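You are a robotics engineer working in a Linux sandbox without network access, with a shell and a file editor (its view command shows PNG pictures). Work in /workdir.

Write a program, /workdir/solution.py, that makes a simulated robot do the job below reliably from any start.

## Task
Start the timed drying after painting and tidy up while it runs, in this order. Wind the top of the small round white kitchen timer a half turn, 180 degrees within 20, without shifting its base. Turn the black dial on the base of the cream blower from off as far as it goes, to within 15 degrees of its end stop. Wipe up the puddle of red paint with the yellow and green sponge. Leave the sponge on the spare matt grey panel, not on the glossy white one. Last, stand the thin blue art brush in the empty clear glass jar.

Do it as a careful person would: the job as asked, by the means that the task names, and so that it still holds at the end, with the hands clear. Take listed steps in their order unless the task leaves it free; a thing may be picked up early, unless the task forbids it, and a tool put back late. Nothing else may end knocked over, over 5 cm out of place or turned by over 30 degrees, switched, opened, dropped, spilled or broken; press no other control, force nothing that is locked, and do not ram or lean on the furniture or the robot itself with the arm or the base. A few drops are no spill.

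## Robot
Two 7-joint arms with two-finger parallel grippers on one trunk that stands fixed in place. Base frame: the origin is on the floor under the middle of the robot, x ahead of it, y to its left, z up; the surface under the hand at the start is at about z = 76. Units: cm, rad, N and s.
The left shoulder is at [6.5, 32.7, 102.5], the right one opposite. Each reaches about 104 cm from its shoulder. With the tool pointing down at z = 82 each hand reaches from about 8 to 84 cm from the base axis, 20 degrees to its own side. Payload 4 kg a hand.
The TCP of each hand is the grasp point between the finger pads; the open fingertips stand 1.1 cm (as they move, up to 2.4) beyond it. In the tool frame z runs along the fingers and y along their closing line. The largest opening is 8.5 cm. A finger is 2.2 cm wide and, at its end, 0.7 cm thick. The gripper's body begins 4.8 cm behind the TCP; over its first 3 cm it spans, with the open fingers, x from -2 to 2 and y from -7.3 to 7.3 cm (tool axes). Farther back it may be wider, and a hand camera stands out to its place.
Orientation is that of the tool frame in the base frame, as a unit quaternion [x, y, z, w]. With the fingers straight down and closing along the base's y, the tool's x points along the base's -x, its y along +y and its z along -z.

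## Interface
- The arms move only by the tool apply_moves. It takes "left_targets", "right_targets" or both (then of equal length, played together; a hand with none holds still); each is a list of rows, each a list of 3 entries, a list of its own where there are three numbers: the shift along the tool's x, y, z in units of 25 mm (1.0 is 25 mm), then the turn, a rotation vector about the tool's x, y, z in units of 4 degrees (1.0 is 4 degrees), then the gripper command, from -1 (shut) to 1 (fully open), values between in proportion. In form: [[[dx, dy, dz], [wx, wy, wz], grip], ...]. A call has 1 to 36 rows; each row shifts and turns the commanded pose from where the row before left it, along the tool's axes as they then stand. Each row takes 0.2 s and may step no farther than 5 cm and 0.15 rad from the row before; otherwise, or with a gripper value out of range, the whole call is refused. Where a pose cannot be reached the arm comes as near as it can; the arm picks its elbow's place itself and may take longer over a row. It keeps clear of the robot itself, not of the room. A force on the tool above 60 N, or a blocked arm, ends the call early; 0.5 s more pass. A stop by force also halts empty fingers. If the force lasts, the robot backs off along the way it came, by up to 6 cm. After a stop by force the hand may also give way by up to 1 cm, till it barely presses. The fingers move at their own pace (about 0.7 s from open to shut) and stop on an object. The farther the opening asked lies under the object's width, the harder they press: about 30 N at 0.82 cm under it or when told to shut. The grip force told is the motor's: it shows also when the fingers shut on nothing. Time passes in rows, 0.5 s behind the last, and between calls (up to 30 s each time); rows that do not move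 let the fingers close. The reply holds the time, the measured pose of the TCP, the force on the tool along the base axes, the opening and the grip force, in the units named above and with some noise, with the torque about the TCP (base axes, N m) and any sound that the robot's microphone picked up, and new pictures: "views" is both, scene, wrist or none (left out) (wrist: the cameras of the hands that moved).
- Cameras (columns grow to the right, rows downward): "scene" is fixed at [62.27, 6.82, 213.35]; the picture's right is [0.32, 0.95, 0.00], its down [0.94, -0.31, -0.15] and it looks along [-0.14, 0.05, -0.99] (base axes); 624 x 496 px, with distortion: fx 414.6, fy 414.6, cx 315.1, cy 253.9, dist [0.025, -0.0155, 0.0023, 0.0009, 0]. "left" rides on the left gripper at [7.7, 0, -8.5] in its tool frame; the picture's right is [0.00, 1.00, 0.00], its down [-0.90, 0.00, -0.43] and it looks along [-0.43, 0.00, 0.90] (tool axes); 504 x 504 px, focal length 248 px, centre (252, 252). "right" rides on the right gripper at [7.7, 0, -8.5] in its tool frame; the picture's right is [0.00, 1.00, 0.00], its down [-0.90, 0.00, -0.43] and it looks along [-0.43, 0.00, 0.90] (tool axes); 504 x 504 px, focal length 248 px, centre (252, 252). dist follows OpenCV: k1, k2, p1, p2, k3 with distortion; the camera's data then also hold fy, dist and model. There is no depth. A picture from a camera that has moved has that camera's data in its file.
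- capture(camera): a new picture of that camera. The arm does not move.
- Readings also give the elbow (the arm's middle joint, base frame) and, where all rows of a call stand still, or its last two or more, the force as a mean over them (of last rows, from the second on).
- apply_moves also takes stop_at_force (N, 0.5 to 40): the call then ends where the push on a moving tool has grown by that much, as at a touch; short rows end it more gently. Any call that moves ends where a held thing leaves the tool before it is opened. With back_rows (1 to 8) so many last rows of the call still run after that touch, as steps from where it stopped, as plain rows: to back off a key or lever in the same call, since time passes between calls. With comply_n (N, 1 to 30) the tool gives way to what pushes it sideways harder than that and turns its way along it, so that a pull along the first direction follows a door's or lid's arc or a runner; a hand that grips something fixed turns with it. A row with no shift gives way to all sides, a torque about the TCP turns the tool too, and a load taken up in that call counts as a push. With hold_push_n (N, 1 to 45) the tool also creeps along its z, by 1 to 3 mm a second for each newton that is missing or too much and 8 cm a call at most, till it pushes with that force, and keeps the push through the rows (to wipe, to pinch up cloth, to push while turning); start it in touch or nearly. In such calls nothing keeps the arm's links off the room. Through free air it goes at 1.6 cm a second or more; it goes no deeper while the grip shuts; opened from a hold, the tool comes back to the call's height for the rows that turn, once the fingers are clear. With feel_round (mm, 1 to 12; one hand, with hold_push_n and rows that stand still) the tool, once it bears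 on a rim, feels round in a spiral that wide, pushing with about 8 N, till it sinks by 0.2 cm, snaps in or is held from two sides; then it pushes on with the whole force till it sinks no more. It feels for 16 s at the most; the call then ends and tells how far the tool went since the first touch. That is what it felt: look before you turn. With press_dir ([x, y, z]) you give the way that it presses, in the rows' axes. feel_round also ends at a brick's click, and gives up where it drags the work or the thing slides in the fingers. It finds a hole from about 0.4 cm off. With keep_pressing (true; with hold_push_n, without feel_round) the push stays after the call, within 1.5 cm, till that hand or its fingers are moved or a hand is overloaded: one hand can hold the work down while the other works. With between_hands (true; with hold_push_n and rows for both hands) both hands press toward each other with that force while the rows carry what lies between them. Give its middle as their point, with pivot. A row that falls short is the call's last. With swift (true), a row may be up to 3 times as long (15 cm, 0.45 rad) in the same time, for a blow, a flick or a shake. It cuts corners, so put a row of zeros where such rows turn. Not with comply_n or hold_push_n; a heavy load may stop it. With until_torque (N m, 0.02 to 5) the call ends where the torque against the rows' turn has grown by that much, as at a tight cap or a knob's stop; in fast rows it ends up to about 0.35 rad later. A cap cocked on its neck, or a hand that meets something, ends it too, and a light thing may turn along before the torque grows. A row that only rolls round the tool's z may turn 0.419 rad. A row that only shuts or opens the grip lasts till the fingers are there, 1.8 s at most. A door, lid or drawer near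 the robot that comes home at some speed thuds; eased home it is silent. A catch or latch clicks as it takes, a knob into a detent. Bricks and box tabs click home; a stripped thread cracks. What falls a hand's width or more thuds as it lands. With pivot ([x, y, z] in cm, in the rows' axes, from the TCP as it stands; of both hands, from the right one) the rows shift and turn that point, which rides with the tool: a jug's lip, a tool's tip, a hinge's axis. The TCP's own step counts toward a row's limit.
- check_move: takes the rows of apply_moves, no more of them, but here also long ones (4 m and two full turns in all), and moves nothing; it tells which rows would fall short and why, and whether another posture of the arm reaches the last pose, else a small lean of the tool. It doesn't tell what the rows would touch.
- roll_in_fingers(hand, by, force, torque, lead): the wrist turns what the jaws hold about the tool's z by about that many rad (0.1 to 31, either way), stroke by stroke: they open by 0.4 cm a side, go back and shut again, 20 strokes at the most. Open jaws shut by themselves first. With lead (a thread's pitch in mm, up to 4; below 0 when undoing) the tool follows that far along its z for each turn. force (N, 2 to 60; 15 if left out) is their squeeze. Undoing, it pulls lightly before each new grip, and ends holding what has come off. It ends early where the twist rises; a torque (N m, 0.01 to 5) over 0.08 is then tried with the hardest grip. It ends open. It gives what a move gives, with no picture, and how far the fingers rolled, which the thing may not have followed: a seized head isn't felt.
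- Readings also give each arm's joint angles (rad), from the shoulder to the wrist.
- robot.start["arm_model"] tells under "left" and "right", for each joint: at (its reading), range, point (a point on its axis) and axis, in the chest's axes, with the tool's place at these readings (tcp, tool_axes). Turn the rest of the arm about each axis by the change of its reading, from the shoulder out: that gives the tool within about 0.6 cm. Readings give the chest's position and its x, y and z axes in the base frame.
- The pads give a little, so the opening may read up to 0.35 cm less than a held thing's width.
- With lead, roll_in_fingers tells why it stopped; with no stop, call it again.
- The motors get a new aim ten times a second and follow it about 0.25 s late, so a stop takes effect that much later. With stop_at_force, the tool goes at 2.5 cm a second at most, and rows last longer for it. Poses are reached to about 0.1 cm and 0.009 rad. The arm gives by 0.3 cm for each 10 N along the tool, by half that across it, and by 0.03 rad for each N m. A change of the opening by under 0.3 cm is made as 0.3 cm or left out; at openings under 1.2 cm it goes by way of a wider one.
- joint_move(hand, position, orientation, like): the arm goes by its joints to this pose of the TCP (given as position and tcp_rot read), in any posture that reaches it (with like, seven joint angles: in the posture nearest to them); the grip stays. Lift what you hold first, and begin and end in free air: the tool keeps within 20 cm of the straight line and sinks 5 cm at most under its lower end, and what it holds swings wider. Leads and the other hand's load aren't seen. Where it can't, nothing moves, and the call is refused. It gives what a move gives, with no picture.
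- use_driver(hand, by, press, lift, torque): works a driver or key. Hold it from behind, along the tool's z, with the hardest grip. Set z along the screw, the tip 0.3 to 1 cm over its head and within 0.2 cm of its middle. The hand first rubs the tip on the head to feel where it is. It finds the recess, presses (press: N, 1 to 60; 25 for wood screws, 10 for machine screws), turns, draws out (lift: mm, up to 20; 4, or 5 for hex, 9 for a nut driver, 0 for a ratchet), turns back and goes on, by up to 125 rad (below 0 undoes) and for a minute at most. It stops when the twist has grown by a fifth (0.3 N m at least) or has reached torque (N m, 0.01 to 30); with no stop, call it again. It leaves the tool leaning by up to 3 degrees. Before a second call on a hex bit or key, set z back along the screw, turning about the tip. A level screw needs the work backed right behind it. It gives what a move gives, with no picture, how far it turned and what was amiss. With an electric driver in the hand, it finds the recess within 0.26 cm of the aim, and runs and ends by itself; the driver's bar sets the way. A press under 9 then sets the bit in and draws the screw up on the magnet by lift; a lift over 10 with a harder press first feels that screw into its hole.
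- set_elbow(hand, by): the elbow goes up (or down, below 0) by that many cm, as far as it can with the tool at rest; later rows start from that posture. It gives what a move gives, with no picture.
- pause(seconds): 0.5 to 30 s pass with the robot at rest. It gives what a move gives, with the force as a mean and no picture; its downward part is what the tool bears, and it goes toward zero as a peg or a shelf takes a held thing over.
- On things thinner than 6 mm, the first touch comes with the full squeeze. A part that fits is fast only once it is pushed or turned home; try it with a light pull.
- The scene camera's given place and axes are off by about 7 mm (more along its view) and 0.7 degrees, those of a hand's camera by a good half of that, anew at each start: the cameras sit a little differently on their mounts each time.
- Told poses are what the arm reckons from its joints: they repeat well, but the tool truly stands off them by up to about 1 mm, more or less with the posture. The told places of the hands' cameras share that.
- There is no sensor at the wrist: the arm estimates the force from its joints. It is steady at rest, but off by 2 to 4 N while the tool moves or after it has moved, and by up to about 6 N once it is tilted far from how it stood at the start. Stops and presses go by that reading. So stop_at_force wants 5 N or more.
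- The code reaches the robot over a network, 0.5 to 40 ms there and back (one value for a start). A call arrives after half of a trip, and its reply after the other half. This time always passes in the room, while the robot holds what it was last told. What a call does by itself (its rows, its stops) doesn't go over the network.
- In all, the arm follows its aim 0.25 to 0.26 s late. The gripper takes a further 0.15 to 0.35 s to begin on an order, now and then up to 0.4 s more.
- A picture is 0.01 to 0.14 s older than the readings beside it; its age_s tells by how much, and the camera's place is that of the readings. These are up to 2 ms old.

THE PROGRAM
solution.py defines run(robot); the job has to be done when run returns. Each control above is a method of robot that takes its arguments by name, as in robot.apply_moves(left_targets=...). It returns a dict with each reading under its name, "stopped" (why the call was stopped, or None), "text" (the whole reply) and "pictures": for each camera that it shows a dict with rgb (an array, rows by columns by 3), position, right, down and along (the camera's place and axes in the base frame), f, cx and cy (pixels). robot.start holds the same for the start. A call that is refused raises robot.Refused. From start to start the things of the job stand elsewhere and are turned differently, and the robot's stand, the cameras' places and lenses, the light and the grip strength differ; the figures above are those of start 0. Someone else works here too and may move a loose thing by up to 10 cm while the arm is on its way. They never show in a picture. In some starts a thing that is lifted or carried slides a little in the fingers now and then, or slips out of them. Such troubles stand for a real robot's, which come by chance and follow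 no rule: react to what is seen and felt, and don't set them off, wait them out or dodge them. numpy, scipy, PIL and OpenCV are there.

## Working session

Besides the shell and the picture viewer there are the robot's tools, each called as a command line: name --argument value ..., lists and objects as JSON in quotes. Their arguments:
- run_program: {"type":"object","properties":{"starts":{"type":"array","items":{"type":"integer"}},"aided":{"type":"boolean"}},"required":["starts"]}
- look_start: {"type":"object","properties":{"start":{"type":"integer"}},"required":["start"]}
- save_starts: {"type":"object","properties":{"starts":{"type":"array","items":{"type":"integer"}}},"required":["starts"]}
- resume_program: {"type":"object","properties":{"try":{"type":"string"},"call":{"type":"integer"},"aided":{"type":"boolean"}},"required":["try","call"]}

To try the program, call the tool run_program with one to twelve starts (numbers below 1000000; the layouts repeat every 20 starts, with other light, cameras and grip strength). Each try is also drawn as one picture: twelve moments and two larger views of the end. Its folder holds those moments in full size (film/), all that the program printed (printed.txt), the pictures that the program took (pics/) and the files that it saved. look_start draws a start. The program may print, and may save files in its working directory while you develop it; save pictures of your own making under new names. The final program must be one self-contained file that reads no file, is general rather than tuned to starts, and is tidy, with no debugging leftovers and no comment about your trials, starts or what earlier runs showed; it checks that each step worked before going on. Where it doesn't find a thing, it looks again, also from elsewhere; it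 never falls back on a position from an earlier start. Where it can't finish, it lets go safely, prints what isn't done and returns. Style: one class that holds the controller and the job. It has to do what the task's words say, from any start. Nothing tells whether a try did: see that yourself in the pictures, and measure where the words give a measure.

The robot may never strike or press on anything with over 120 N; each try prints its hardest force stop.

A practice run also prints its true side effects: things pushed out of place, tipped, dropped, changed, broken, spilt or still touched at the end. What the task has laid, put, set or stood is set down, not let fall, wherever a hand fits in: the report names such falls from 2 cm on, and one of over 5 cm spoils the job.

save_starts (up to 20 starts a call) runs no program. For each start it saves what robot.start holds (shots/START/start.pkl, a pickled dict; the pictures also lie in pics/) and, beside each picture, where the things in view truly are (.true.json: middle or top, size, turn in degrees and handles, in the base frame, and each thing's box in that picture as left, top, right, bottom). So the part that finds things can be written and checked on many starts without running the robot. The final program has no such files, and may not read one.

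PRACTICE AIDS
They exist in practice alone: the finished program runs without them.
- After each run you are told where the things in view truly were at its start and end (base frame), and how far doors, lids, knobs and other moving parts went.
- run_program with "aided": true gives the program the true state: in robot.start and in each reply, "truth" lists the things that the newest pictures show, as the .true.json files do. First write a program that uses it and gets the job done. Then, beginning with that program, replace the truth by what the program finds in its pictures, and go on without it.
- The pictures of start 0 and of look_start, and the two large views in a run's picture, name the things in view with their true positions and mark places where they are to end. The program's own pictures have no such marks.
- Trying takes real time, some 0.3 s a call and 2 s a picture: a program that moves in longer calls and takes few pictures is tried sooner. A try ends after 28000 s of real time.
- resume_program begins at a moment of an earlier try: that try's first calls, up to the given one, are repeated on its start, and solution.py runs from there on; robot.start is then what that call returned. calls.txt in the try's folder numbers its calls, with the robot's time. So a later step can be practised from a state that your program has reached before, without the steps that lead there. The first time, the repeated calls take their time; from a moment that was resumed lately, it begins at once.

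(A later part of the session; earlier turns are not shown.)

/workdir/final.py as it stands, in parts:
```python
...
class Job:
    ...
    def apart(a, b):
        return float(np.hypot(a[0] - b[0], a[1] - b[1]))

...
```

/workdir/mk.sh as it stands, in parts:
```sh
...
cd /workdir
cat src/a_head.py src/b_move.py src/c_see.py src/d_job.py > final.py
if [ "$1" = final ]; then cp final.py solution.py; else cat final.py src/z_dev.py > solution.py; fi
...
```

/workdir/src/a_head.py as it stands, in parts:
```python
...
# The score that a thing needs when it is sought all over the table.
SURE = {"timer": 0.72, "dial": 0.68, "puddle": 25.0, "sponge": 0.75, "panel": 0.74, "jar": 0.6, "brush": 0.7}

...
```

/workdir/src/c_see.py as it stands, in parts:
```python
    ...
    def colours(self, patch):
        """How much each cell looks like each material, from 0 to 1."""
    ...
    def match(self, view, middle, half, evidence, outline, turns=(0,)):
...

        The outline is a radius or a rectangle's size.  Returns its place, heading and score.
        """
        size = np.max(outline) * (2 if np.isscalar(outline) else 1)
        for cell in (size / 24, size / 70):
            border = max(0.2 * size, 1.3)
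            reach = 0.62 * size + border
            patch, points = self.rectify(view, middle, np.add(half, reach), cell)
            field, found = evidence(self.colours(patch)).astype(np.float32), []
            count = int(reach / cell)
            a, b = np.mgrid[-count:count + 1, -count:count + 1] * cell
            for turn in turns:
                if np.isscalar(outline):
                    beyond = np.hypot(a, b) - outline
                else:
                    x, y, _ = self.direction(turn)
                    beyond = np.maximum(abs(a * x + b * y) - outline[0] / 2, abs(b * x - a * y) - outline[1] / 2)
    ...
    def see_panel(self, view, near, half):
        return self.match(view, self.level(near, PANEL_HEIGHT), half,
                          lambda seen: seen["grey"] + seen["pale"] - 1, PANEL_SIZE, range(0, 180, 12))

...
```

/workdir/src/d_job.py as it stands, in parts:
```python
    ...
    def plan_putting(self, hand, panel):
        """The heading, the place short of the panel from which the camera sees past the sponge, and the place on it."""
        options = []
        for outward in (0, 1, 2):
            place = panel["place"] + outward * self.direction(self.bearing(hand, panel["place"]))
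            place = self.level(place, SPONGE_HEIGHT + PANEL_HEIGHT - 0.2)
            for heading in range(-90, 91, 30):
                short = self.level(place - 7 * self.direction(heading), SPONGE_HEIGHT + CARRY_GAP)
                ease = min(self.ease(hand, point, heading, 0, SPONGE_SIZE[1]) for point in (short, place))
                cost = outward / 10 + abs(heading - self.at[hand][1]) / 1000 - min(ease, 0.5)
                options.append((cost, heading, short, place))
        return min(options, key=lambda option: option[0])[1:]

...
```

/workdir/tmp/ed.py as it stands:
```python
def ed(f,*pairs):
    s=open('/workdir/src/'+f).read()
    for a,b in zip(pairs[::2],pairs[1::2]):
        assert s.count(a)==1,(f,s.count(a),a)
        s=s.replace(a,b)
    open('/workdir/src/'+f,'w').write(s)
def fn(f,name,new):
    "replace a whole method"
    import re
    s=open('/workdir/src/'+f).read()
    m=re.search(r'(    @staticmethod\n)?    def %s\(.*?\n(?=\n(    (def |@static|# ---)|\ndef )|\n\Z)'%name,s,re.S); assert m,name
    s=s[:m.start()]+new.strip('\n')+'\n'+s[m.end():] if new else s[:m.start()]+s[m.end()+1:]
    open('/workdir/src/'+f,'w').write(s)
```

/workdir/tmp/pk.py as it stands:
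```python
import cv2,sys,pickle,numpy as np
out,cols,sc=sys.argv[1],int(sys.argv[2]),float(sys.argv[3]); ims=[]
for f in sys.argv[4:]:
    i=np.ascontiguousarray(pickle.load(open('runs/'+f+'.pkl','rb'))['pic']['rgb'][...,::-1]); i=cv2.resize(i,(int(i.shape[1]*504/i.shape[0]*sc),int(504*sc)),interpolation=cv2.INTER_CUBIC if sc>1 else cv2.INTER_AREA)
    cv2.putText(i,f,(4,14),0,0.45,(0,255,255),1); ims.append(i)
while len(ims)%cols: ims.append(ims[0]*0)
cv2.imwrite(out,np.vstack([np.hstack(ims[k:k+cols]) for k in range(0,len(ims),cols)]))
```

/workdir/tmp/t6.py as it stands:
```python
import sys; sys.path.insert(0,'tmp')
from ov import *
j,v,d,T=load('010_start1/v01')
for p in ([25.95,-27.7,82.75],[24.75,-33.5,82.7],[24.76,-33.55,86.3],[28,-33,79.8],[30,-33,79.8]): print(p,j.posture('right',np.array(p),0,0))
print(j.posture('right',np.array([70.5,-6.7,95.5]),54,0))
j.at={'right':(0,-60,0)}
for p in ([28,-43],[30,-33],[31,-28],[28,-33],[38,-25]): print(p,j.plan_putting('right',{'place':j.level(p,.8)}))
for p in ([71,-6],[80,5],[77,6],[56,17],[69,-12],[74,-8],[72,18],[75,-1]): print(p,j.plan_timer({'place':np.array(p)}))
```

View /workdir/tmp/m.png

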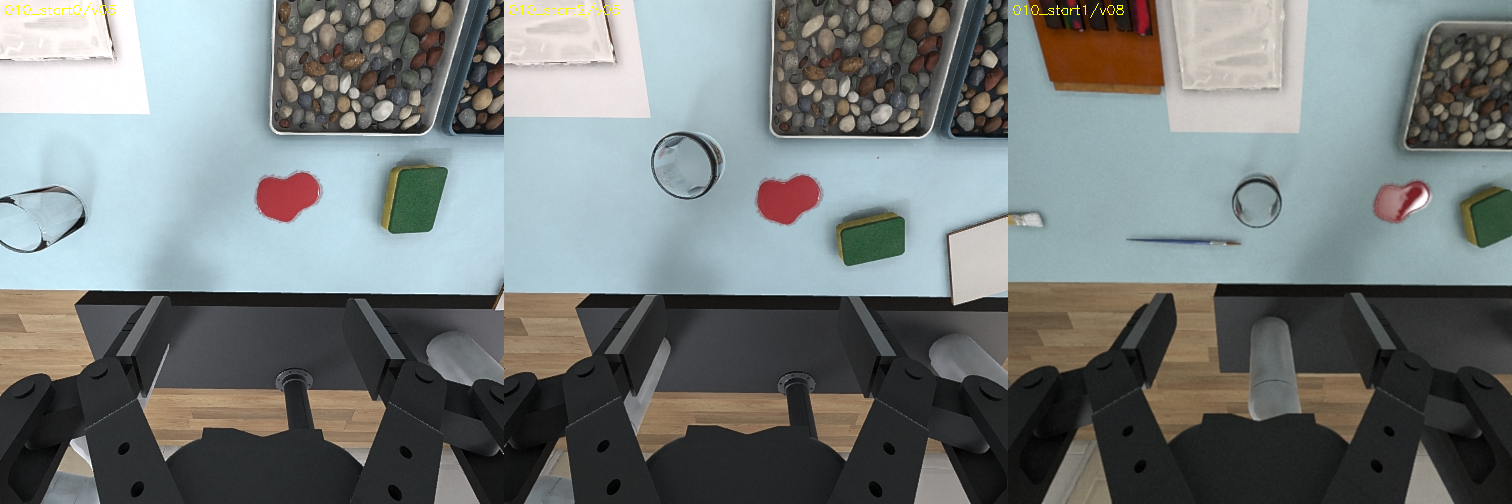

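```bash
cd /workdir && cat > tmp/e.py <<'E'
import sys; sys.path.insert(0,'tmp')
from ed import *
ed('c_see.py','lambda seen: seen["grey"] + seen["pale"] - 1','lambda seen: 2 * seen["grey"] - 1',
'field, found = evidence(self.colours(patch)).astype(np.float32), []','field, found = np.float32(evidence(self.colours(patch)) * (patch[..., 1] > 0)), []')
ed('d_job.py','cost = outward / 10 + abs(heading - self.at[hand][1]) / 1000 - min(ease, 0.5)','cost = outward / 15 + self.apart(short, self.at[hand][0]) / 50 - min(ease, 0.3)')
ed('a_head.py','"panel": 0.74','"panel": 0.72')
E
python tmp/e.py; ./mk.sh; for n in panel timer sponge; do echo $n; MIN=0.4 python tmp/ev.py $n '010_start[1235]/v[0-3]?' '010_start[04]/v[01]?'| cut -c1-320; done; sed -i "s/(0,-60,0)/(np.array([39,5,82]),-60,0)/" tmp/t6.py; python tmp/t6.py | sed -n 7,11p
```

```text
1054 final.py
panel
010_start0 01:0.81 04:0.85 | FALSE 0.50 v07 [62. 30.]
010_start1 01:0.85 04:0.83 05:0.44(e1.9) 21:0.53(e2.5) 27:0.46 28:0.42(e0.8) 29:0.50 | FALSE 0.56 v08 [58. 41.]
010_start2 01:0.87 04:0.86 05:0.50(e2.6) 09:0.60(e2.2) 36:0.42(e2.7) | FALSE 0.58 v07 [62. 32.]
010_start3 01:0.87 02:0.69(e2.5) 04:0.86 05:0.66(e0.8) | FALSE 0.48 v07 [64. 29.]
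010_start4 01:0.83 04:0.86 09:0.59(e3.3) | FALSE 0.59 v07 [60. 29.]
010_start5 01:0.78(e1.0) 04:0.86 31:0.57 32:0.49(e1.0) 33:0.51 | FALSE 0.57 v07 [60. 33.]
timer
010_start0 02:0.81 03:0.73 06:0.88 07:0.86 09:0.95 10:0.95 11:0.92 12:0.94 13:0.53(e1.2) | FALSE 0.70 v08 [40.  8.]
010_start1 02:0.76 03:0.61(e1.2) 06:0.90 07:0.91 09:0.94 10:0.93 11:0.89 12:0.93 33:0.54(e2.7) 34:0.63 35:0.64 36:0.62(e1.7) 37:0.63 | FALSE 0.49 v05 [ 27. -27.]
010_start2 02:0.91 03:0.76 06:0.86 07:0.79 09:0.94 10:0.90 11:0.80 12:0.94 16:0.53 | FALSE 0.64 v08 [40.  7.]
010_start3 02:0.88 03:0.79 06:0.85 07:0.81 | FALSE 0.71 v08 [40.  8.]
010_start4 02:0.91 03:0.91 06:0.84 07:0.68 09:0.88 10:0.79 11:0.73 12:0.86 | FALSE 0.68 v08 [40.  7.]
010_start5 02:0.87 03:0.81 06:0.83 07:0.79 09:0.94 10:0.95 11:0.93 12:0.94 13:0.52(e0.7) | FALSE 0.70 v08 [39.  8.]
sponge
010_start0 01:0.93 02:0.92 04:0.93 05:0.90 | FALSE 0.17 v06 [62. 58.]
010_start1 01:0.95 02:0.94 04:0.95 05:0.94 08:0.78(e0.7) 20:0.94 21:0.94 22:0.92 23:0.88 24:0.71 25:0.71 26:0.72 27:0.72 28:0.72 29:0.90 | FALSE 0.16 v07 [81. 64.]
010_start2 01:0.94 04:0.94 05:0.91 08:0.58 12:0.52(e1.3) 36:0.92 37:0.93 38:0.92 39:0.89 | FALSE 0.17 v06 [62. 58.]
010_start3 01:0.91 04:0.57(e0.7) 05:0.88 08:0.89 | FALSE 0.16 v06 [ 40. -31.]
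010_start4 01:0.93 02:0.42(e2.6) 04:0.93 05:0.93 12:0.61 | FALSE 0.16 v07 [75. 61.]
010_start5 01:0.95 04:0.95 05:0.92 24:0.94 25:0.94 26:0.93 27:0.91 28:0.71 29:0.70 30:0.71 31:0.71 32:0.71 33:0.91 | FALSE 0.16 v03 [ 73. -63.]
[28, -43] (-90, array([ 29.83, -36.8 ,  82.7 ]), array([ 29.83, -43.8 ,  79.8 ]))
[30, -33] (-90, array([ 32.  , -25.96,  82.7 ]), array([ 32.  , -32.96,  79.8 ]))
[31, -28] (-90, array([ 31. , -21. ,  82.7]), array([ 31. , -28. ,  79.8]))
[28, -33] (-90, array([ 30.  , -25.96,  82.7 ]), array([ 30.  , -32.96,  79.8 ]))
[38, -25] (-90, array([ 38. , -18. ,  82.7]), array([ 38. , -25. ,  79.8]))
```

run_program --starts '[0,2,3,4,6,7]' --aided true

```text
start 0: the program ran to its end; ended at 225 s after 138 calls; force stops 0; side effects: none; picture: runs/011_start0/film.png
truly, at the start (base frame, cm): dial middle [76.6, 6.3, 80.8], turned to 0.0 degrees (shut 0.0, open 355.0); blower dial middle [91.8, 5.9, 81.3], turned to -0.0 degrees (shut 0.0, open 100.0); sponge middle [39.1, -13.5, 77.6]; bare panel top [28.1, -42.6, 76.8], turned -88.0 degrees; art brush middle [45.0, 61.0, 76.5], turned 112.0 degrees; rinsing jar middle [36.9, 40.2, 80.7], turned -108.0 degrees; large long pebble middle [49.2, -8.1, 76.8], turned 97.0 degrees; large long pebble middle [49.5, -10.8, 76.8], turned -49.0 degrees; speckled round pebble middle [49.7, -4.6, 76.8], turned -159.0 degrees; round pebble middle [49.5, -2.4, 77.0], turned 125.0 degrees; large angular pebble middle [50.8, -6.7, 77.0], turned 99.0 degrees; round pebble middle [50.6, -9.9, 76.7], turned -37.0 degrees; speckled round pebble middle [50.0, -0.5, 76.7], turned 147.0 degrees; round pebble middle [51.8, -4.7, 76.8], turned -108.0 degrees; large veined round pebble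 middle [52.3, -8.6, 76.9], turned 54.0 degrees; long pebble middle [51.3, -3.3, 76.7], turned -131.0 degrees
truly, at the end (base frame, cm): dial middle [76.7, 6.5, 80.8], turned to 177.9 degrees (shut 0.0, open 355.0); blower dial middle [91.7, 6.1, 81.3], turned to 100.0 degrees (shut 0.0, open 100.0); sponge middle [30.4, -42.7, 78.4]; bare panel top [28.1, -42.6, 76.8], turned -88.0 degrees; art brush middle [37.6, 37.4, 85.9], turned -78.0 degrees; rinsing jar middle [36.9, 40.2, 80.7], turned -108.0 degrees; painted board middle [65.5, 53.6, 76.4], turned -91.0 degrees; glue brush middle [35.0, 80.0, 76.4], turned -90.0 degrees; red-tipped slat middle [67.7, 46.8, 77.2], turned -92.0 degrees; blue-dabbed slat middle [68.1, 49.5, 77.2], turned -91.0 degrees; paper sheet middle [65.0, 35.0, 76.0], its own corners [[50.2, 45.5, 76.0], [50.2, 24.5, 76.1], [79.9, 24.5, 76.1], [79.9, 45.5, 76.0]], 100% lying open; glued panel middle [65.7, 35.7, 76.4], turned -88.0 degrees; red-streaked slat middle [68.2, 52.8, 77.2], turned -92.0 degrees; pink-and-green slat middle [68.2, 56.1, 77.2], turned -90.0 degrees; red-blotched slat middle [68.3, 59.1, 77.2], turned -88.0 degrees; round pebble middle [50.0, 4.4, 76.9], turned -29.0 degrees
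truly, parts that move: dial turns from 0 (shut) to 355 (open) degrees: 0 at the start, 0 to 192.8 on the way, 177.9 at the end; blower dial turns from 0 (shut) to 100 (open) degrees: -0 at the start, -0 to 100 on the way, 100 at the end; blower fan turns from 0 (shut) to 360 (open) degrees: -0 at the start, -0 to 226847 on the way, 226847 at the end
All done.

start 2: the program ran to its end; ended at 222 s after 138 calls; force stops 0; side effects: none; picture: runs/011_start2/film.png
truly, at the start (base frame, cm): dial middle [70.5, -8.1, 80.8], turned to 0.0 degrees (shut 0.0, open 355.0); blower dial middle [91.8, 5.9, 81.3], turned to -0.0 degrees (shut 0.0, open 100.0); sponge middle [33.1, -8.4, 77.6]; bare panel top [30.2, -33.2, 76.8], turned -160.0 degrees; art brush middle [40.6, 63.9, 76.5], turned -33.0 degrees; rinsing jar middle [44.6, 18.2, 80.7], turned 107.0 degrees; large long pebble middle [49.5, -10.8, 76.8], turned -49.0 degrees; large long pebble middle [49.2, -8.1, 76.8], turned 97.0 degrees; small veined angular pebble middle [49.8, -16.4, 76.8], turned 37.0 degrees; small long pebble middle [48.9, -17.4, 76.6], turned -97.0 degrees; round pebble middle [50.6, -9.9, 76.7], turned -37.0 degrees; large speckled angular pebble middle [50.0, -18.4, 77.0], turned 53.0 degrees; small angular pebble middle [51.2, -16.5, 76.7], turned -151.0 degrees; large angular pebble middle [50.8, -6.7, 77.0], turned 99.0 degrees; angular pebble middle [52.3, -10.7, 76.8], turned 97.0 degrees; large veined round pebble middle [52.3, -8.6, 76.9], turned 54.0 degrees
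truly, at the end (base frame, cm): dial middle [70.6, -8.2, 80.8], turned to 176.9 degrees (shut 0.0, open 355.0); blower dial middle [91.6, 5.6, 81.3], turned to 100.0 degrees (shut 0.0, open 100.0); sponge middle [31.6, -32.5, 78.4]; bare panel top [30.2, -33.2, 76.8], turned -160.0 degrees; art brush middle [44.2, 15.3, 85.9], turned -94.0 degrees; rinsing jar middle [44.6, 18.2, 80.7], turned 107.0 degrees; veined round pebble middle [49.1, 6.0, 76.7], turned 66.0 degrees; chipped pebble middle [50.6, 6.0, 76.8], turned 111.0 degrees; large angular pebble middle [52.9, 5.9, 77.1], turned -136.0 degrees; round pebble middle [50.0, 4.4, 76.9], turned -29.0 degrees; paper sheet middle [65.0, 35.0, 76.0], its own corners [[50.2, 45.5, 76.0], [50.2, 24.5, 76.1], [79.9, 24.5, 76.1], [79.9, 45.5, 76.0]], 100% lying open; angular pebble middle [54.7, 5.0, 76.8], turned 112.0 degrees; glued panel middle [65.7, 35.7, 76.4], turned -88.0 degrees; veined angular pebble middle [51.9, 3.6, 76.7], turned 40.0 degrees; speckled chipped pebble middle [56.3, 5.7, 76.8], turned 171.0 degrees; speckled round pebble middle [50.0, 2.7, 76.7], turned -142.0 degrees
truly, parts that move: dial turns from 0 (shut) to 355 (open) degrees: 0 at the start, 0 to 190.8 on the way, 176.9 at the end; blower dial turns from 0 (shut) to 100 (open) degrees: -0 at the start, -0 to 100 on the way, 100 at the end; blower fan turns from 0 (shut) to 360 (open) degrees: -0 at the start, -0 to 188939 on the way, 188939 at the end
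All done.

start 3: the program ran to its end; ended at 219 s after 138 calls; force stops 0; side effects: none; picture: runs/011_start3/film.png
truly, at the start (base frame, cm): dial middle [71.0, -6.0, 80.8], turned to 0.0 degrees (shut 0.0, open 355.0); blower dial middle [91.8, 5.9, 81.3], turned to -0.0 degrees (shut 0.0, open 100.0); sponge middle [25.2, 10.1, 77.6]; bare panel top [33.1, -26.5, 76.8], turned 82.0 degrees; art brush middle [33.0, 36.1, 76.5], turned -22.0 degrees; rinsing jar middle [41.4, 22.8, 80.7], turned -12.0 degrees; measuring jug middle [73.0, -68.0, 98.2], turned -30.0 degrees; sorting dish middle [55.0, -43.5, 77.4], turned -90.0 degrees; paper sheet middle [65.0, 35.0, 76.0], its own corners [[50.2, 45.5, 76.0], [50.2, 24.5, 76.1], [79.9, 24.5, 76.1], [79.9, 45.5, 76.0]], 100% lying open; glued panel middle [65.7, 35.7, 76.4], turned -88.0 degrees; round pebble middle [49.4, -34.8, 76.7], turned 66.0 degrees; round pebble middle [52.3, -35.0, 76.8], turned 47.0 degrees; veined angular pebble middle [50.9, -34.0, 76.9], turned 114.0 degrees; small veined round pebble middle [55.6, -35.4, 76.7], turned -138.0 degrees; veined round pebble middle [54.1, -34.6, 77.0], turned -78.0 degrees; veined round pebble middle [49.1, 6.0, 76.7], turned 66.0 degrees
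truly, at the end (base frame, cm): dial middle [70.9, -5.8, 80.8], turned to 177.9 degrees (shut 0.0, open 355.0); sponge middle [33.1, -25.8, 78.4]; bare panel top [33.1, -26.5, 76.8], turned 82.0 degrees; art brush middle [40.5, 20.1, 85.9], turned -111.0 degrees; rinsing jar middle [41.4, 22.8, 80.7], turned -12.0 degrees; large angular pebble middle [52.9, 5.9, 77.1], turned -136.0 degrees; round pebble middle [50.0, 4.4, 76.9], turned -29.0 degrees; chipped pebble middle [50.6, 6.0, 76.8], turned 111.0 degrees; small veined angular pebble middle [51.5, 7.0, 76.7], turned 22.0 degrees; veined round pebble middle [49.1, 6.0, 76.7], turned 66.0 degrees; angular pebble middle [53.7, 3.5, 76.9], turned -60.0 degrees; veined angular pebble middle [51.9, 3.6, 76.7], turned 40.0 degrees; small long pebble middle [50.0, 7.2, 76.6], turned -166.0 degrees; angular pebble middle [54.7, 5.0, 76.8], turned 112.0 degrees; speckled round pebble middle [50.0, 2.7, 76.7], turned -142.0 degrees; small veined round pebble middle [49.0, 3.6, 76.6], turned -67.0 degrees
truly, parts that move: dial turns from 0 (shut) to 355 (open) degrees: 0 at the start, 0 to 191.3 on the way, 177.9 at the end; blower dial turns from 0 (shut) to 100 (open) degrees: -0 at the start, -0 to 100 on the way, 100 at the end; blower fan turns from 0 (shut) to 360 (open) degrees: -0 at the start, -0 to 202823 on the way, 202823 at the end
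All done.

start 4: the program ran to its end; ended at 366 s after 216 calls; force stops 0; side effects: none; picture: runs/011_start4/film.png
truly, at the start (base frame, cm): dial middle [69.1, -12.0, 80.8], turned to 0.0 degrees (shut 0.0, open 355.0); blower dial middle [91.8, 0.9, 81.3], turned to -0.0 degrees (shut 0.0, open 100.0); sponge middle [36.5, -15.5, 77.6]; bare panel top [36.2, -37.8, 76.8], turned 169.0 degrees; art brush middle [29.1, 43.1, 76.5], turned 165.0 degrees; rinsing jar middle [38.1, 13.7, 80.7], turned 90.0 degrees; large long pebble middle [49.5, -15.8, 76.8], turned -49.0 degrees; large long pebble middle [49.2, -13.1, 76.8], turned 97.0 degrees; round pebble middle [50.6, -14.9, 76.7], turned -37.0 degrees; small veined angular pebble middle [49.8, -21.4, 76.8], turned 37.0 degrees; large angular pebble middle [50.7, -11.7, 77.0], turned 99.0 degrees; large speckled angular pebble middle [50.0, -23.4, 77.0], turned 53.0 degrees; angular pebble middle [52.3, -15.7, 76.8], turned 97.0 degrees; large veined round pebble middle [52.3, -13.6, 76.9], turned 54.0 degrees; speckled round pebble middle [49.7, -9.6, 76.8], turned -159.0 degrees; small angular pebble middle [51.2, -21.5, 76.7], turned -151.0 degrees
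truly, at the end (base frame, cm): dial middle [69.0, -12.0, 80.8], turned to 164.0 degrees (shut 0.0, open 355.0); blower dial middle [91.6, 1.1, 81.3], turned to 100.0 degrees (shut 0.0, open 100.0); sponge middle [36.2, -37.1, 78.4]; bare panel top [36.2, -37.8, 76.8], turned 169.0 degrees; art brush middle [28.0, 43.2, 76.5], turned 166.0 degrees; rinsing jar middle [38.1, 13.7, 80.7], turned 90.0 degrees; round pebble middle [49.3, -33.6, 76.7], turned -23.0 degrees; round pebble middle [49.4, -38.0, 76.7], turned -12.0 degrees; bare panel middle [36.2, -37.8, 76.4], turned 171.0 degrees; small veined chipped pebble middle [49.3, -36.3, 76.6], turned 115.0 degrees; round pebble middle [49.4, -39.8, 76.7], turned 66.0 degrees; long pebble middle [50.2, -34.9, 76.7], turned 79.0 degrees; small veined angular pebble middle [49.0, -32.3, 76.6], turned 10.0 degrees; angular pebble middle [50.8, -36.8, 76.9], turned -129.0 degrees; veined angular pebble middle [50.9, -39.0, 76.9], turned 114.0 degrees; veined angular pebble middle [52.0, -34.9, 77.0], turned 94.0 degrees
truly, parts that move: dial turns from 0 (shut) to 355 (open) degrees: 0 at the start, 0 to 192.1 on the way, 164 at the end; blower dial turns from 0 (shut) to 100 (open) degrees: -0 at the start, -0 to 100 on the way, 100 at the end; blower fan turns from 0 (shut) to 360 (open) degrees: -0 at the start, -0 to 213821 on the way, 213821 at the end
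stand_brush: it found no way there; nothing moved
stand_brush: it found no way there; nothing moved
stand_brush: it found no way there; nothing moved
stand_brush: it found no way there; nothing moved
Not done: stand the brush in the jar

start 6: the program ran to its end; ended at 241 s after 153 calls; force stops 0; side effects: none; picture: runs/011_start6/film.png
truly, at the start (base frame, cm): dial middle [71.2, 15.5, 80.8], turned to 0.0 degrees (shut 0.0, open 355.0); blower dial middle [91.8, 5.9, 81.3], turned to -0.0 degrees (shut 0.0, open 100.0); sponge middle [25.0, 1.2, 77.6]; bare panel top [33.5, -29.5, 76.8], turned -70.0 degrees; art brush middle [34.0, 46.2, 76.5], turned 148.0 degrees; rinsing jar middle [41.3, 20.2, 80.7], turned -160.0 degrees; large long pebble middle [49.2, -8.1, 76.8], turned 97.0 degrees; speckled round pebble middle [49.7, -4.6, 76.8], turned -159.0 degrees; round pebble middle [49.5, -2.4, 77.0], turned 125.0 degrees; large long pebble middle [49.5, -10.8, 76.8], turned -49.0 degrees; large angular pebble middle [50.8, -6.7, 77.0], turned 99.0 degrees; round pebble middle [50.6, -9.9, 76.7], turned -37.0 degrees; speckled round pebble middle [50.0, -0.5, 76.7], turned 147.0 degrees; round pebble middle [51.8, -4.7, 76.8], turned -108.0 degrees; long pebble middle [51.3, -3.2, 76.7], turned -131.0 degrees; large veined round pebble middle [52.3, -8.6, 76.9], turned 54.0 degrees
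truly, at the end (base frame, cm): dial middle [71.4, 15.5, 80.8], turned to 174.1 degrees (shut 0.0, open 355.0); blower dial middle [91.6, 5.9, 81.3], turned to 100.0 degrees (shut 0.0, open 100.0); sponge middle [33.8, -29.4, 78.4]; bare panel top [33.5, -29.5, 76.8], turned -70.0 degrees; art brush middle [40.3, 17.4, 85.9], turned -106.0 degrees; rinsing jar middle [41.3, 20.2, 80.7], turned -160.0 degrees; veined round pebble middle [49.1, 6.0, 76.7], turned 66.0 degrees; chipped pebble middle [50.6, 6.0, 76.8], turned 111.0 degrees; large angular pebble middle [52.9, 5.9, 77.1], turned -136.0 degrees; long pebble middle [55.2, 7.0, 76.7], turned 14.0 degrees; round pebble middle [50.0, 4.4, 76.9], turned -29.0 degrees; paper sheet middle [65.0, 35.0, 76.0], its own corners [[50.2, 45.5, 76.0], [50.2, 24.5, 76.1], [79.8, 24.5, 76.1], [79.9, 45.5, 76.0]], 100% lying open; glued panel middle [65.7, 35.7, 76.4], turned -88.0 degrees; angular pebble middle [54.7, 5.0, 76.8], turned 112.0 degrees; veined angular pebble middle [51.9, 3.6, 76.7], turned 40.0 degrees; speckled chipped pebble middle [56.3, 5.7, 76.8], turned 171.0 degrees
truly, parts that move: dial turns from 0 (shut) to 355 (open) degrees: 0 at the start, 0 to 190.7 on the way, 174.1 at the end; blower dial turns from 0 (shut) to 100 (open) degrees: -0 at the start, -0 to 100 on the way, 100 at the end; blower fan turns from 0 (shut) to 360 (open) degrees: -0 at the start, -0 to 259295 on the way, 259295 at the end
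All done.

start 7: the program ran to its end; ended at 380 s after 258 calls; force stops 0; side effects: none; picture: runs/011_start7/film.png
truly, at the start (base frame, cm): dial middle [68.7, 21.9, 80.8], turned to 0.0 degrees (shut 0.0, open 355.0); blower dial middle [91.8, 10.9, 81.3], turned to -0.0 degrees (shut 0.0, open 100.0); sponge middle [38.6, -2.5, 77.6]; bare panel top [30.6, -27.5, 76.8], turned -134.0 degrees; art brush middle [40.2, 57.0, 76.5], turned 133.0 degrees; rinsing jar middle [25.5, 8.7, 80.7], turned 67.0 degrees; large long pebble middle [49.2, -3.1, 76.8], turned 97.0 degrees; large long pebble middle [49.5, -5.8, 76.8], turned -49.0 degrees; speckled round pebble middle [49.7, 0.4, 76.8], turned -159.0 degrees; large angular pebble middle [50.8, -1.7, 77.0], turned 99.0 degrees; round pebble middle [50.6, -4.9, 76.7], turned -37.0 degrees; round pebble middle [49.5, 2.6, 77.0], turned 125.0 degrees; large veined round pebble middle [52.3, -3.6, 76.9], turned 54.0 degrees; angular pebble middle [52.3, -5.7, 76.8], turned 97.0 degrees; large speckled angular pebble middle [50.0, -13.4, 77.0], turned 53.0 degrees; round pebble middle [51.8, 0.3, 76.8], turned -108.0 degrees
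truly, at the end (base frame, cm): dial middle [68.8, 21.8, 80.8], turned to 162.7 degrees (shut 0.0, open 355.0); blower dial middle [91.6, 11.1, 81.3], turned to 100.0 degrees (shut 0.0, open 100.0); sponge middle [31.1, -27.1, 78.4]; bare panel top [30.6, -27.5, 76.8], turned -134.0 degrees; art brush middle [40.2, 57.0, 76.5], turned 133.0 degrees; rinsing jar middle [22.8, 9.5, 80.7], turned 77.0 degrees; round pebble middle [49.4, -29.8, 76.7], turned 66.0 degrees; small long pebble middle [50.7, -30.6, 76.6], turned -165.0 degrees; round pebble middle [49.4, -28.0, 76.7], turned -12.0 degrees; veined angular pebble middle [50.9, -29.0, 76.9], turned 114.0 degrees; round pebble middle [52.3, -30.0, 76.8], turned 47.0 degrees; angular pebble middle [50.8, -26.8, 76.9], turned -129.0 degrees; small veined chipped pebble middle [49.3, -26.3, 76.6], turned 115.0 degrees; angular pebble middle [52.2, -28.6, 76.8], turned -104.0 degrees; veined round pebble middle [54.1, -29.6, 77.0], turned -78.0 degrees; sorting dish middle [55.0, -38.5, 77.4], turned -90.0 degrees
truly, parts that move: dial turns from 0 (shut) to 355 (open) degrees: 0 at the start, 0 to 192.2 on the way, 162.7 at the end; blower dial turns from 0 (shut) to 100 (open) degrees: -0 at the start, -0 to 100 on the way, 100 at the end; blower fan turns from 0 (shut) to 360 (open) degrees: -0 at the start, -0 to 230123 on the way, 230123 at the end
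stand_brush: the jar can't be found
stand_brush: the jar can't be found
stand_brush: the jar can't be found
stand_brush: the jar can't be found
Not done: stand the brush in the jar
```

```bash
cd /workdir && tmp/L 011_start4 'STEP stand' | head -26; tmp/L 011_start7 'STEP wipe' 'STEP put' | grep -v LOOK; tmp/L 011_start6 'STEP wipe' 'STEP stand' | grep -v LOOK | head -40; MIN=0.1 python tmp/ev.py jar '011_start7/v[0-2]?'; python tmp/pk.py tmp/m.png 3 1.0 011_start7/v01 011_start7/v05 011_start7/v08
```

```text
STEP stand_brush 185.5
 t=191.0 l n=24 p=[32.35 42.05 90.54] h=164.2 t=24.1 F=[0.1, -0.2, -4.1] w=8.52 g=0.0 
 t=192.3 l n=1 p=[32.33 42.06 90.52] h=164.2 t=24.0 F=[0.4, -0.2, -4.6] w=3.52 g=0.3 
 LOOK v30 left  
 SPOT brush v30 [28.83 43.07] s=1.47 h=165 err [-0.27 -0.03]
 t=193.9 l n=5 p=[28.85 42.98 82.77] h=164.7 t=24.2 F=[1.6, -1.8, -1.7] w=3.52 g=0.1 
 LOOK v31 left  
 SPOT brush v31 [28.86 43.12] s=1.44 h=165 err [-0.24 0.02]
 t=194.7 l n=1 p=[28.96 43.1 82.78] h=165.1 t=23.6 F=[0.5, -0.1, -1.2] w=3.52 g=0.1 
 t=197.4 l n=11 p=[27. 43.65 78.69] h=165.1 t=24.4 F=[1.5, -0.6, -1.0] w=3.52 g=0.0 {'stop_at_force': 6} 
 LOOK v32 left  
 SPOT brush v32 [29. 43.07] s=1.11 h=165 err [-0.1 -0.03]
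 t=198.4 l n=2 p=[27.28 43.49 78.63] h=164.6 t=23.9 F=[-0.8, 0.5, -1.9] w=3.52 g=0.1 
 t=199.8 l n=1 p=[27.3 43.49 78.67] h=164.6 t=23.8 F=[-0.6, 0.9, -1.1] w=0.92 g=25.7 
 t=200.9 l n=3 p=[27.28 43.47 82.62] h=165.2 t=24.0 F=[0.9, 0.4, -2.5] w=0.92 g=25.6 
 t=207.9 l n=44 p=[ 31.29 25.22 103.55] h=13.8 t=53.8 F=[-1.6, 1.8, -1.0] w=0.92 g=25.6 
 SWING left (array([ 35.01, 9.05, 107.5 ]), (-120.0), 80)
PRINT stand_brush: it found no way there; nothing moved
 t=208.9 r n=2 p=[ 42.03 -35.95 111.91] h=-0.1 t=0.3 F=[-0.6, -0.3, 0.7] w=8.52 g=0.0 
 t=209.8 r n=2 p=[ 42.02 -35.95 111.95] h=0.3 t=-0.2 F=[-0.2, -0.6, 0.9] w=8.52 g=0.0 
 t=210.7 l n=2 p=[ 31.29 25.23 103.54] h=13.8 t=53.8 F=[-0.6, 1.9, -0.6] w=0.92 g=25.6 
 t=216.7 l n=27 p=[27.32 43.44 82.61] h=164.6 t=24.0 F=[0.3, -0.6, -2.4] w=0.92 g=25.6 
 t=219.0 l n=9 p=[27.26 43.54 78.68] h=165.1 t=24.0 F=[1.8, 0.0, -1.3] w=0.92 g=25.2 {'stop_at_force': 6} 
 t=220.3 l n=1 p=[27.27 43.54 78.68] h=165.1 t=24.0 F=[1.9, 0.1, -1.6] w=3.8 g=0.1 
 t=222.1 l n=6 p=[27.24 43.54 90.67] h=165.1 t=24.0 F=[0.0, 0.2, -0.4] w=3.8 g=0.0 
 t=227.4 l n=24 p=[ 42.08 36. 111.98] h=-0.2 t=-0.2 F=[-0.3, -0.2, -2.0] w=3.8 g=0.0 
STEP wipe_puddle 138.7
 t=142.0 r n=14 p=[ 36.1 10.11 100.07] h=0.1 t=7.8 F=[-0.7, 0.3, 0.4] w=8.51 g=0.1 
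 SPOT puddle v20 [39.23 9.72] s=56.18 h=0 
 t=144.1 r n=7 p=[38.88 -2.8 92.31] h=-22.4 t=0.1 F=[-1.6, 1.7, 1.4] w=8.51 g=0.0 
 t=144.8 r n=1 p=[38.89 -2.77 92.32] h=-22.4 t=0.1 F=[-1.7, 1.7, 1.5] w=8.51 g=0.0 
 SPOT sponge v21 [38.7 -2.79] s=0.93 h=158 err [ 0.1 -0.29]
 t=146.4 r n=5 p=[38.71 -2.79 83.64] h=-22.4 t=0.1 F=[-0.9, -0.6, 0.7] w=8.51 g=0.1 
 SPOT sponge v22 [38.66 -2.77] s=0.92 h=158 err [ 0.06 -0.27]
 t=147.3 r n=1 p=[38.64 -2.76 83.65] h=-22.4 t=0.1 F=[-0.7, -0.3, 0.2] w=8.51 g=0.1 
 t=149.8 r n=10 p=[38.7 -2.81 79.31] h=-22.7 t=-0.2 F=[-1.7, 0.4, 0.8] w=8.51 g=0.1 {'stop_at_force': 6} 
 SPOT sponge v23 [38.74 -2.84] s=0.89 h=156 err [ 0.14 -0.34]
 t=150.8 r n=2 p=[38.68 -2.79 79.17] h=-24.1 t=-0.2 F=[-1.4, 1.2, 1.0] w=8.51 g=0.0 
 t=152.3 r n=1 p=[38.76 -2.71 79.44] h=-24.1 t=-0.1 F=[-2.2, 0.5, 6.5] w=4.0 g=9.2 
 t=153.5 r n=3 p=[38.65 -2.8 82.65] h=-24.1 t=0.2 F=[-1.0, 0.1, 2.1] w=3.96 g=6.4 
 t=155.3 r n=6 p=[38.76 4.6 82.71] h=0.2 t=-0.3 F=[-1.0, 0.6, 1.7] w=3.96 g=7.0 
 t=156.5 r n=3 p=[38.78 4.78 79.9 ] h=0.2 t=0.2 F=[-0.8, 0.3, 3.9] w=3.96 g=7.4 
 t=158.6 r n=5 p=[38.84 4.75 79.09] h=-0.3 t=0.1 F=[-2.7, 1.1, 10.6] w=4.0 g=9.7 
 t=167.4 r n=39 p=[38.84 4.97 79.14] h=-0.2 t=0.2 F=[-1.4, 4.1, 7.8] w=4.0 g=8.1 
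 t=168.6 r n=3 p=[38.81 4.9 82.81] h=-0.3 t=-0.0 F=[-1.5, -0.8, 0.8] w=3.91 g=6.2 
 t=170.1 r n=5 p=[31.78 9.68 82.69] h=0.2 t=0.0 F=[-1.0, 0.0, 1.9] w=3.91 g=6.2 
 PAINT 0
END wipe_puddle True 170.1 cpu 0.4 wound 195.0 dialled 108.0
STEP put_sponge_away 170.1
STEP wipe_puddle 142.0
 t=145.1 r n=13 p=[36.32 4.94 99.97] h=-0.2 t=7.7 F=[1.1, 2.1, -2.4] w=8.52 g=0.1 
 SPOT puddle v21 [39.32 4.88] s=55.74 h=0 
 SPOT jar v21 [41.35 20.25] s=1.04 h=0 err [0.05 0.05]
 t=148.3 r n=13 p=[25.16 0.65 92.21] h=-79.4 t=-0.1 F=[0.8, 0.9, -1.1] w=8.52 g=0.1 
 t=149.0 r n=1 p=[25.17 0.65 92.23] h=-79.5 t=-0.2 F=[0.8, 0.8, -1.2] w=8.52 g=0.1 
 SPOT sponge v22 [25.02 1.02] s=0.92 h=100 err [ 0.02 -0.18]
 t=150.6 r n=5 p=[25.03 1.03 83.69] h=-79.5 t=0.3 F=[1.1, 1.8, -1.9] w=8.52 g=0.2 
 SPOT sponge v23 [25.01 1.11] s=0.91 h=100 err [ 0.01 -0.09]
 t=151.4 r n=1 p=[25.02 1.12 83.73] h=-79.5 t=-0.2 F=[1.2, 0.9, -2.0] w=8.52 g=0.1 
 t=154.1 r n=11 p=[24.97 1.1 79.14] h=-79.5 t=0.3 F=[1.0, 0.0, -1.5] w=8.52 g=0.1 {'stop_at_force': 6} 
 SPOT sponge v24 [24.96 1.1 ] s=0.88 h=100 err [-0.04 -0.1 ]
 t=155.1 r n=2 p=[24.95 1.1 79.25] h=-79.5 t=-0.2 F=[0.7, 0.4, -2.8] w=8.52 g=0.0 
 t=157.0 r n=1 p=[25.03 1.13 79.48] h=-79.5 t=-0.4 F=[1.4, 0.3, 3.9] w=4.01 g=8.7 
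 t=158.1 r n=3 p=[24.99 1.12 82.76] h=-79.4 t=0.1 F=[2.4, 2.0, -0.5] w=3.91 g=6.5 
 t=161.9 r n=16 p=[40.69 -0.13 82.55] h=19.6 t=-0.4 F=[0.3, -0.8, -2.8] w=3.91 g=6.9 
 t=162.9 r n=2 p=[40.71 -0. 79.94] h=20.0 t=0.1 F=[1.2, 1.2, 2.4] w=3.96 g=7.6 
 t=164.4 r n=5 p=[40.66 -0.02 79.15] h=20.0 t=0.3 F=[1.2, 1.9, 8.3] w=4.01 g=9.7 
 t=173.2 r n=39 p=[40.59 0.3 79.09] h=20.2 t=0.5 F=[-0.3, 6.4, 8.1] w=4.01 g=9.3 
 t=174.3 r n=3 p=[40.6 0.2 82.83] h=20.0 t=0.1 F=[0.0, 2.2, -1.2] w=3.91 g=6.6 
 t=175.8 r n=5 p=[32.2 2.31 82.68] h=20.0 t=-0.3 F=[2.2, 1.7, -1.9] w=3.91 g=6.5 
 PAINT 0
END wipe_puddle True 175.8 cpu 0.6 wound 195.0 dialled 114.0
STEP put_sponge_away 175.8
 t=180.0 r n=17 p=[ 34.06 -22.49 82.69] h=-89.7 t=0.1 F=[-0.1, 1.5, -1.0] w=3.91 g=6.0 
 SPOT panel v28 [ 33.85 -29.44] s=0.52 h=20 err [0.35 0.06]
 t=181.9 r n=5 p=[ 33.8 -29.4 82.77] h=-90.2 t=0.1 F=[2.6, 1.9, -2.5] w=3.91 g=6.8 
 t=183.7 r n=7 p=[ 33.88 -29.4 80.75] h=-90.2 t=0.1 F=[0.9, 1.6, 0.9] w=3.96 g=8.2 {'stop_at_force': 6} STOP row 6 (right hand): force
 t=185.0 r n=1 p=[ 33.81 -29.46 80.7 ] h=-90.2 t=-0.4 F=[0.1, 2.0, -2.6] w=8.52 g=0.0 
 t=187.1 r n=8 p=[ 33.82 -29.37 96.77] h=-90.2 t=0.2 F=[2.3, 1.2, -2.6] w=8.52 g=0.0 
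 SPOT panel v30 [ 33.54 -29.78] s=0.52 h=22 err [ 0.04 -0.28]
 SPOT sponge v30 [ 33.78 -29.46] s=0.89 h=90 err [-0.02 -0.06]
 t=190.8 r n=15 p=[ 42.06 -35.92 111.91] h=0.1 t=-0.0 F=[2.1, 0.8, -0.5] w=8.52 g=0.1 
END put_sponge_away True 190.8 cpu 0.9 wound 195.0 dialled 114.0
STEP stand_brush 190.8
011_start7 01:0.27 05:0.39(e1.4) 08:0.30(e2.6) 20:0.52 21:0.16(e1.1) 26:0.14(e1.9) | FALSE 0.30 v02 [54. -6.]
```

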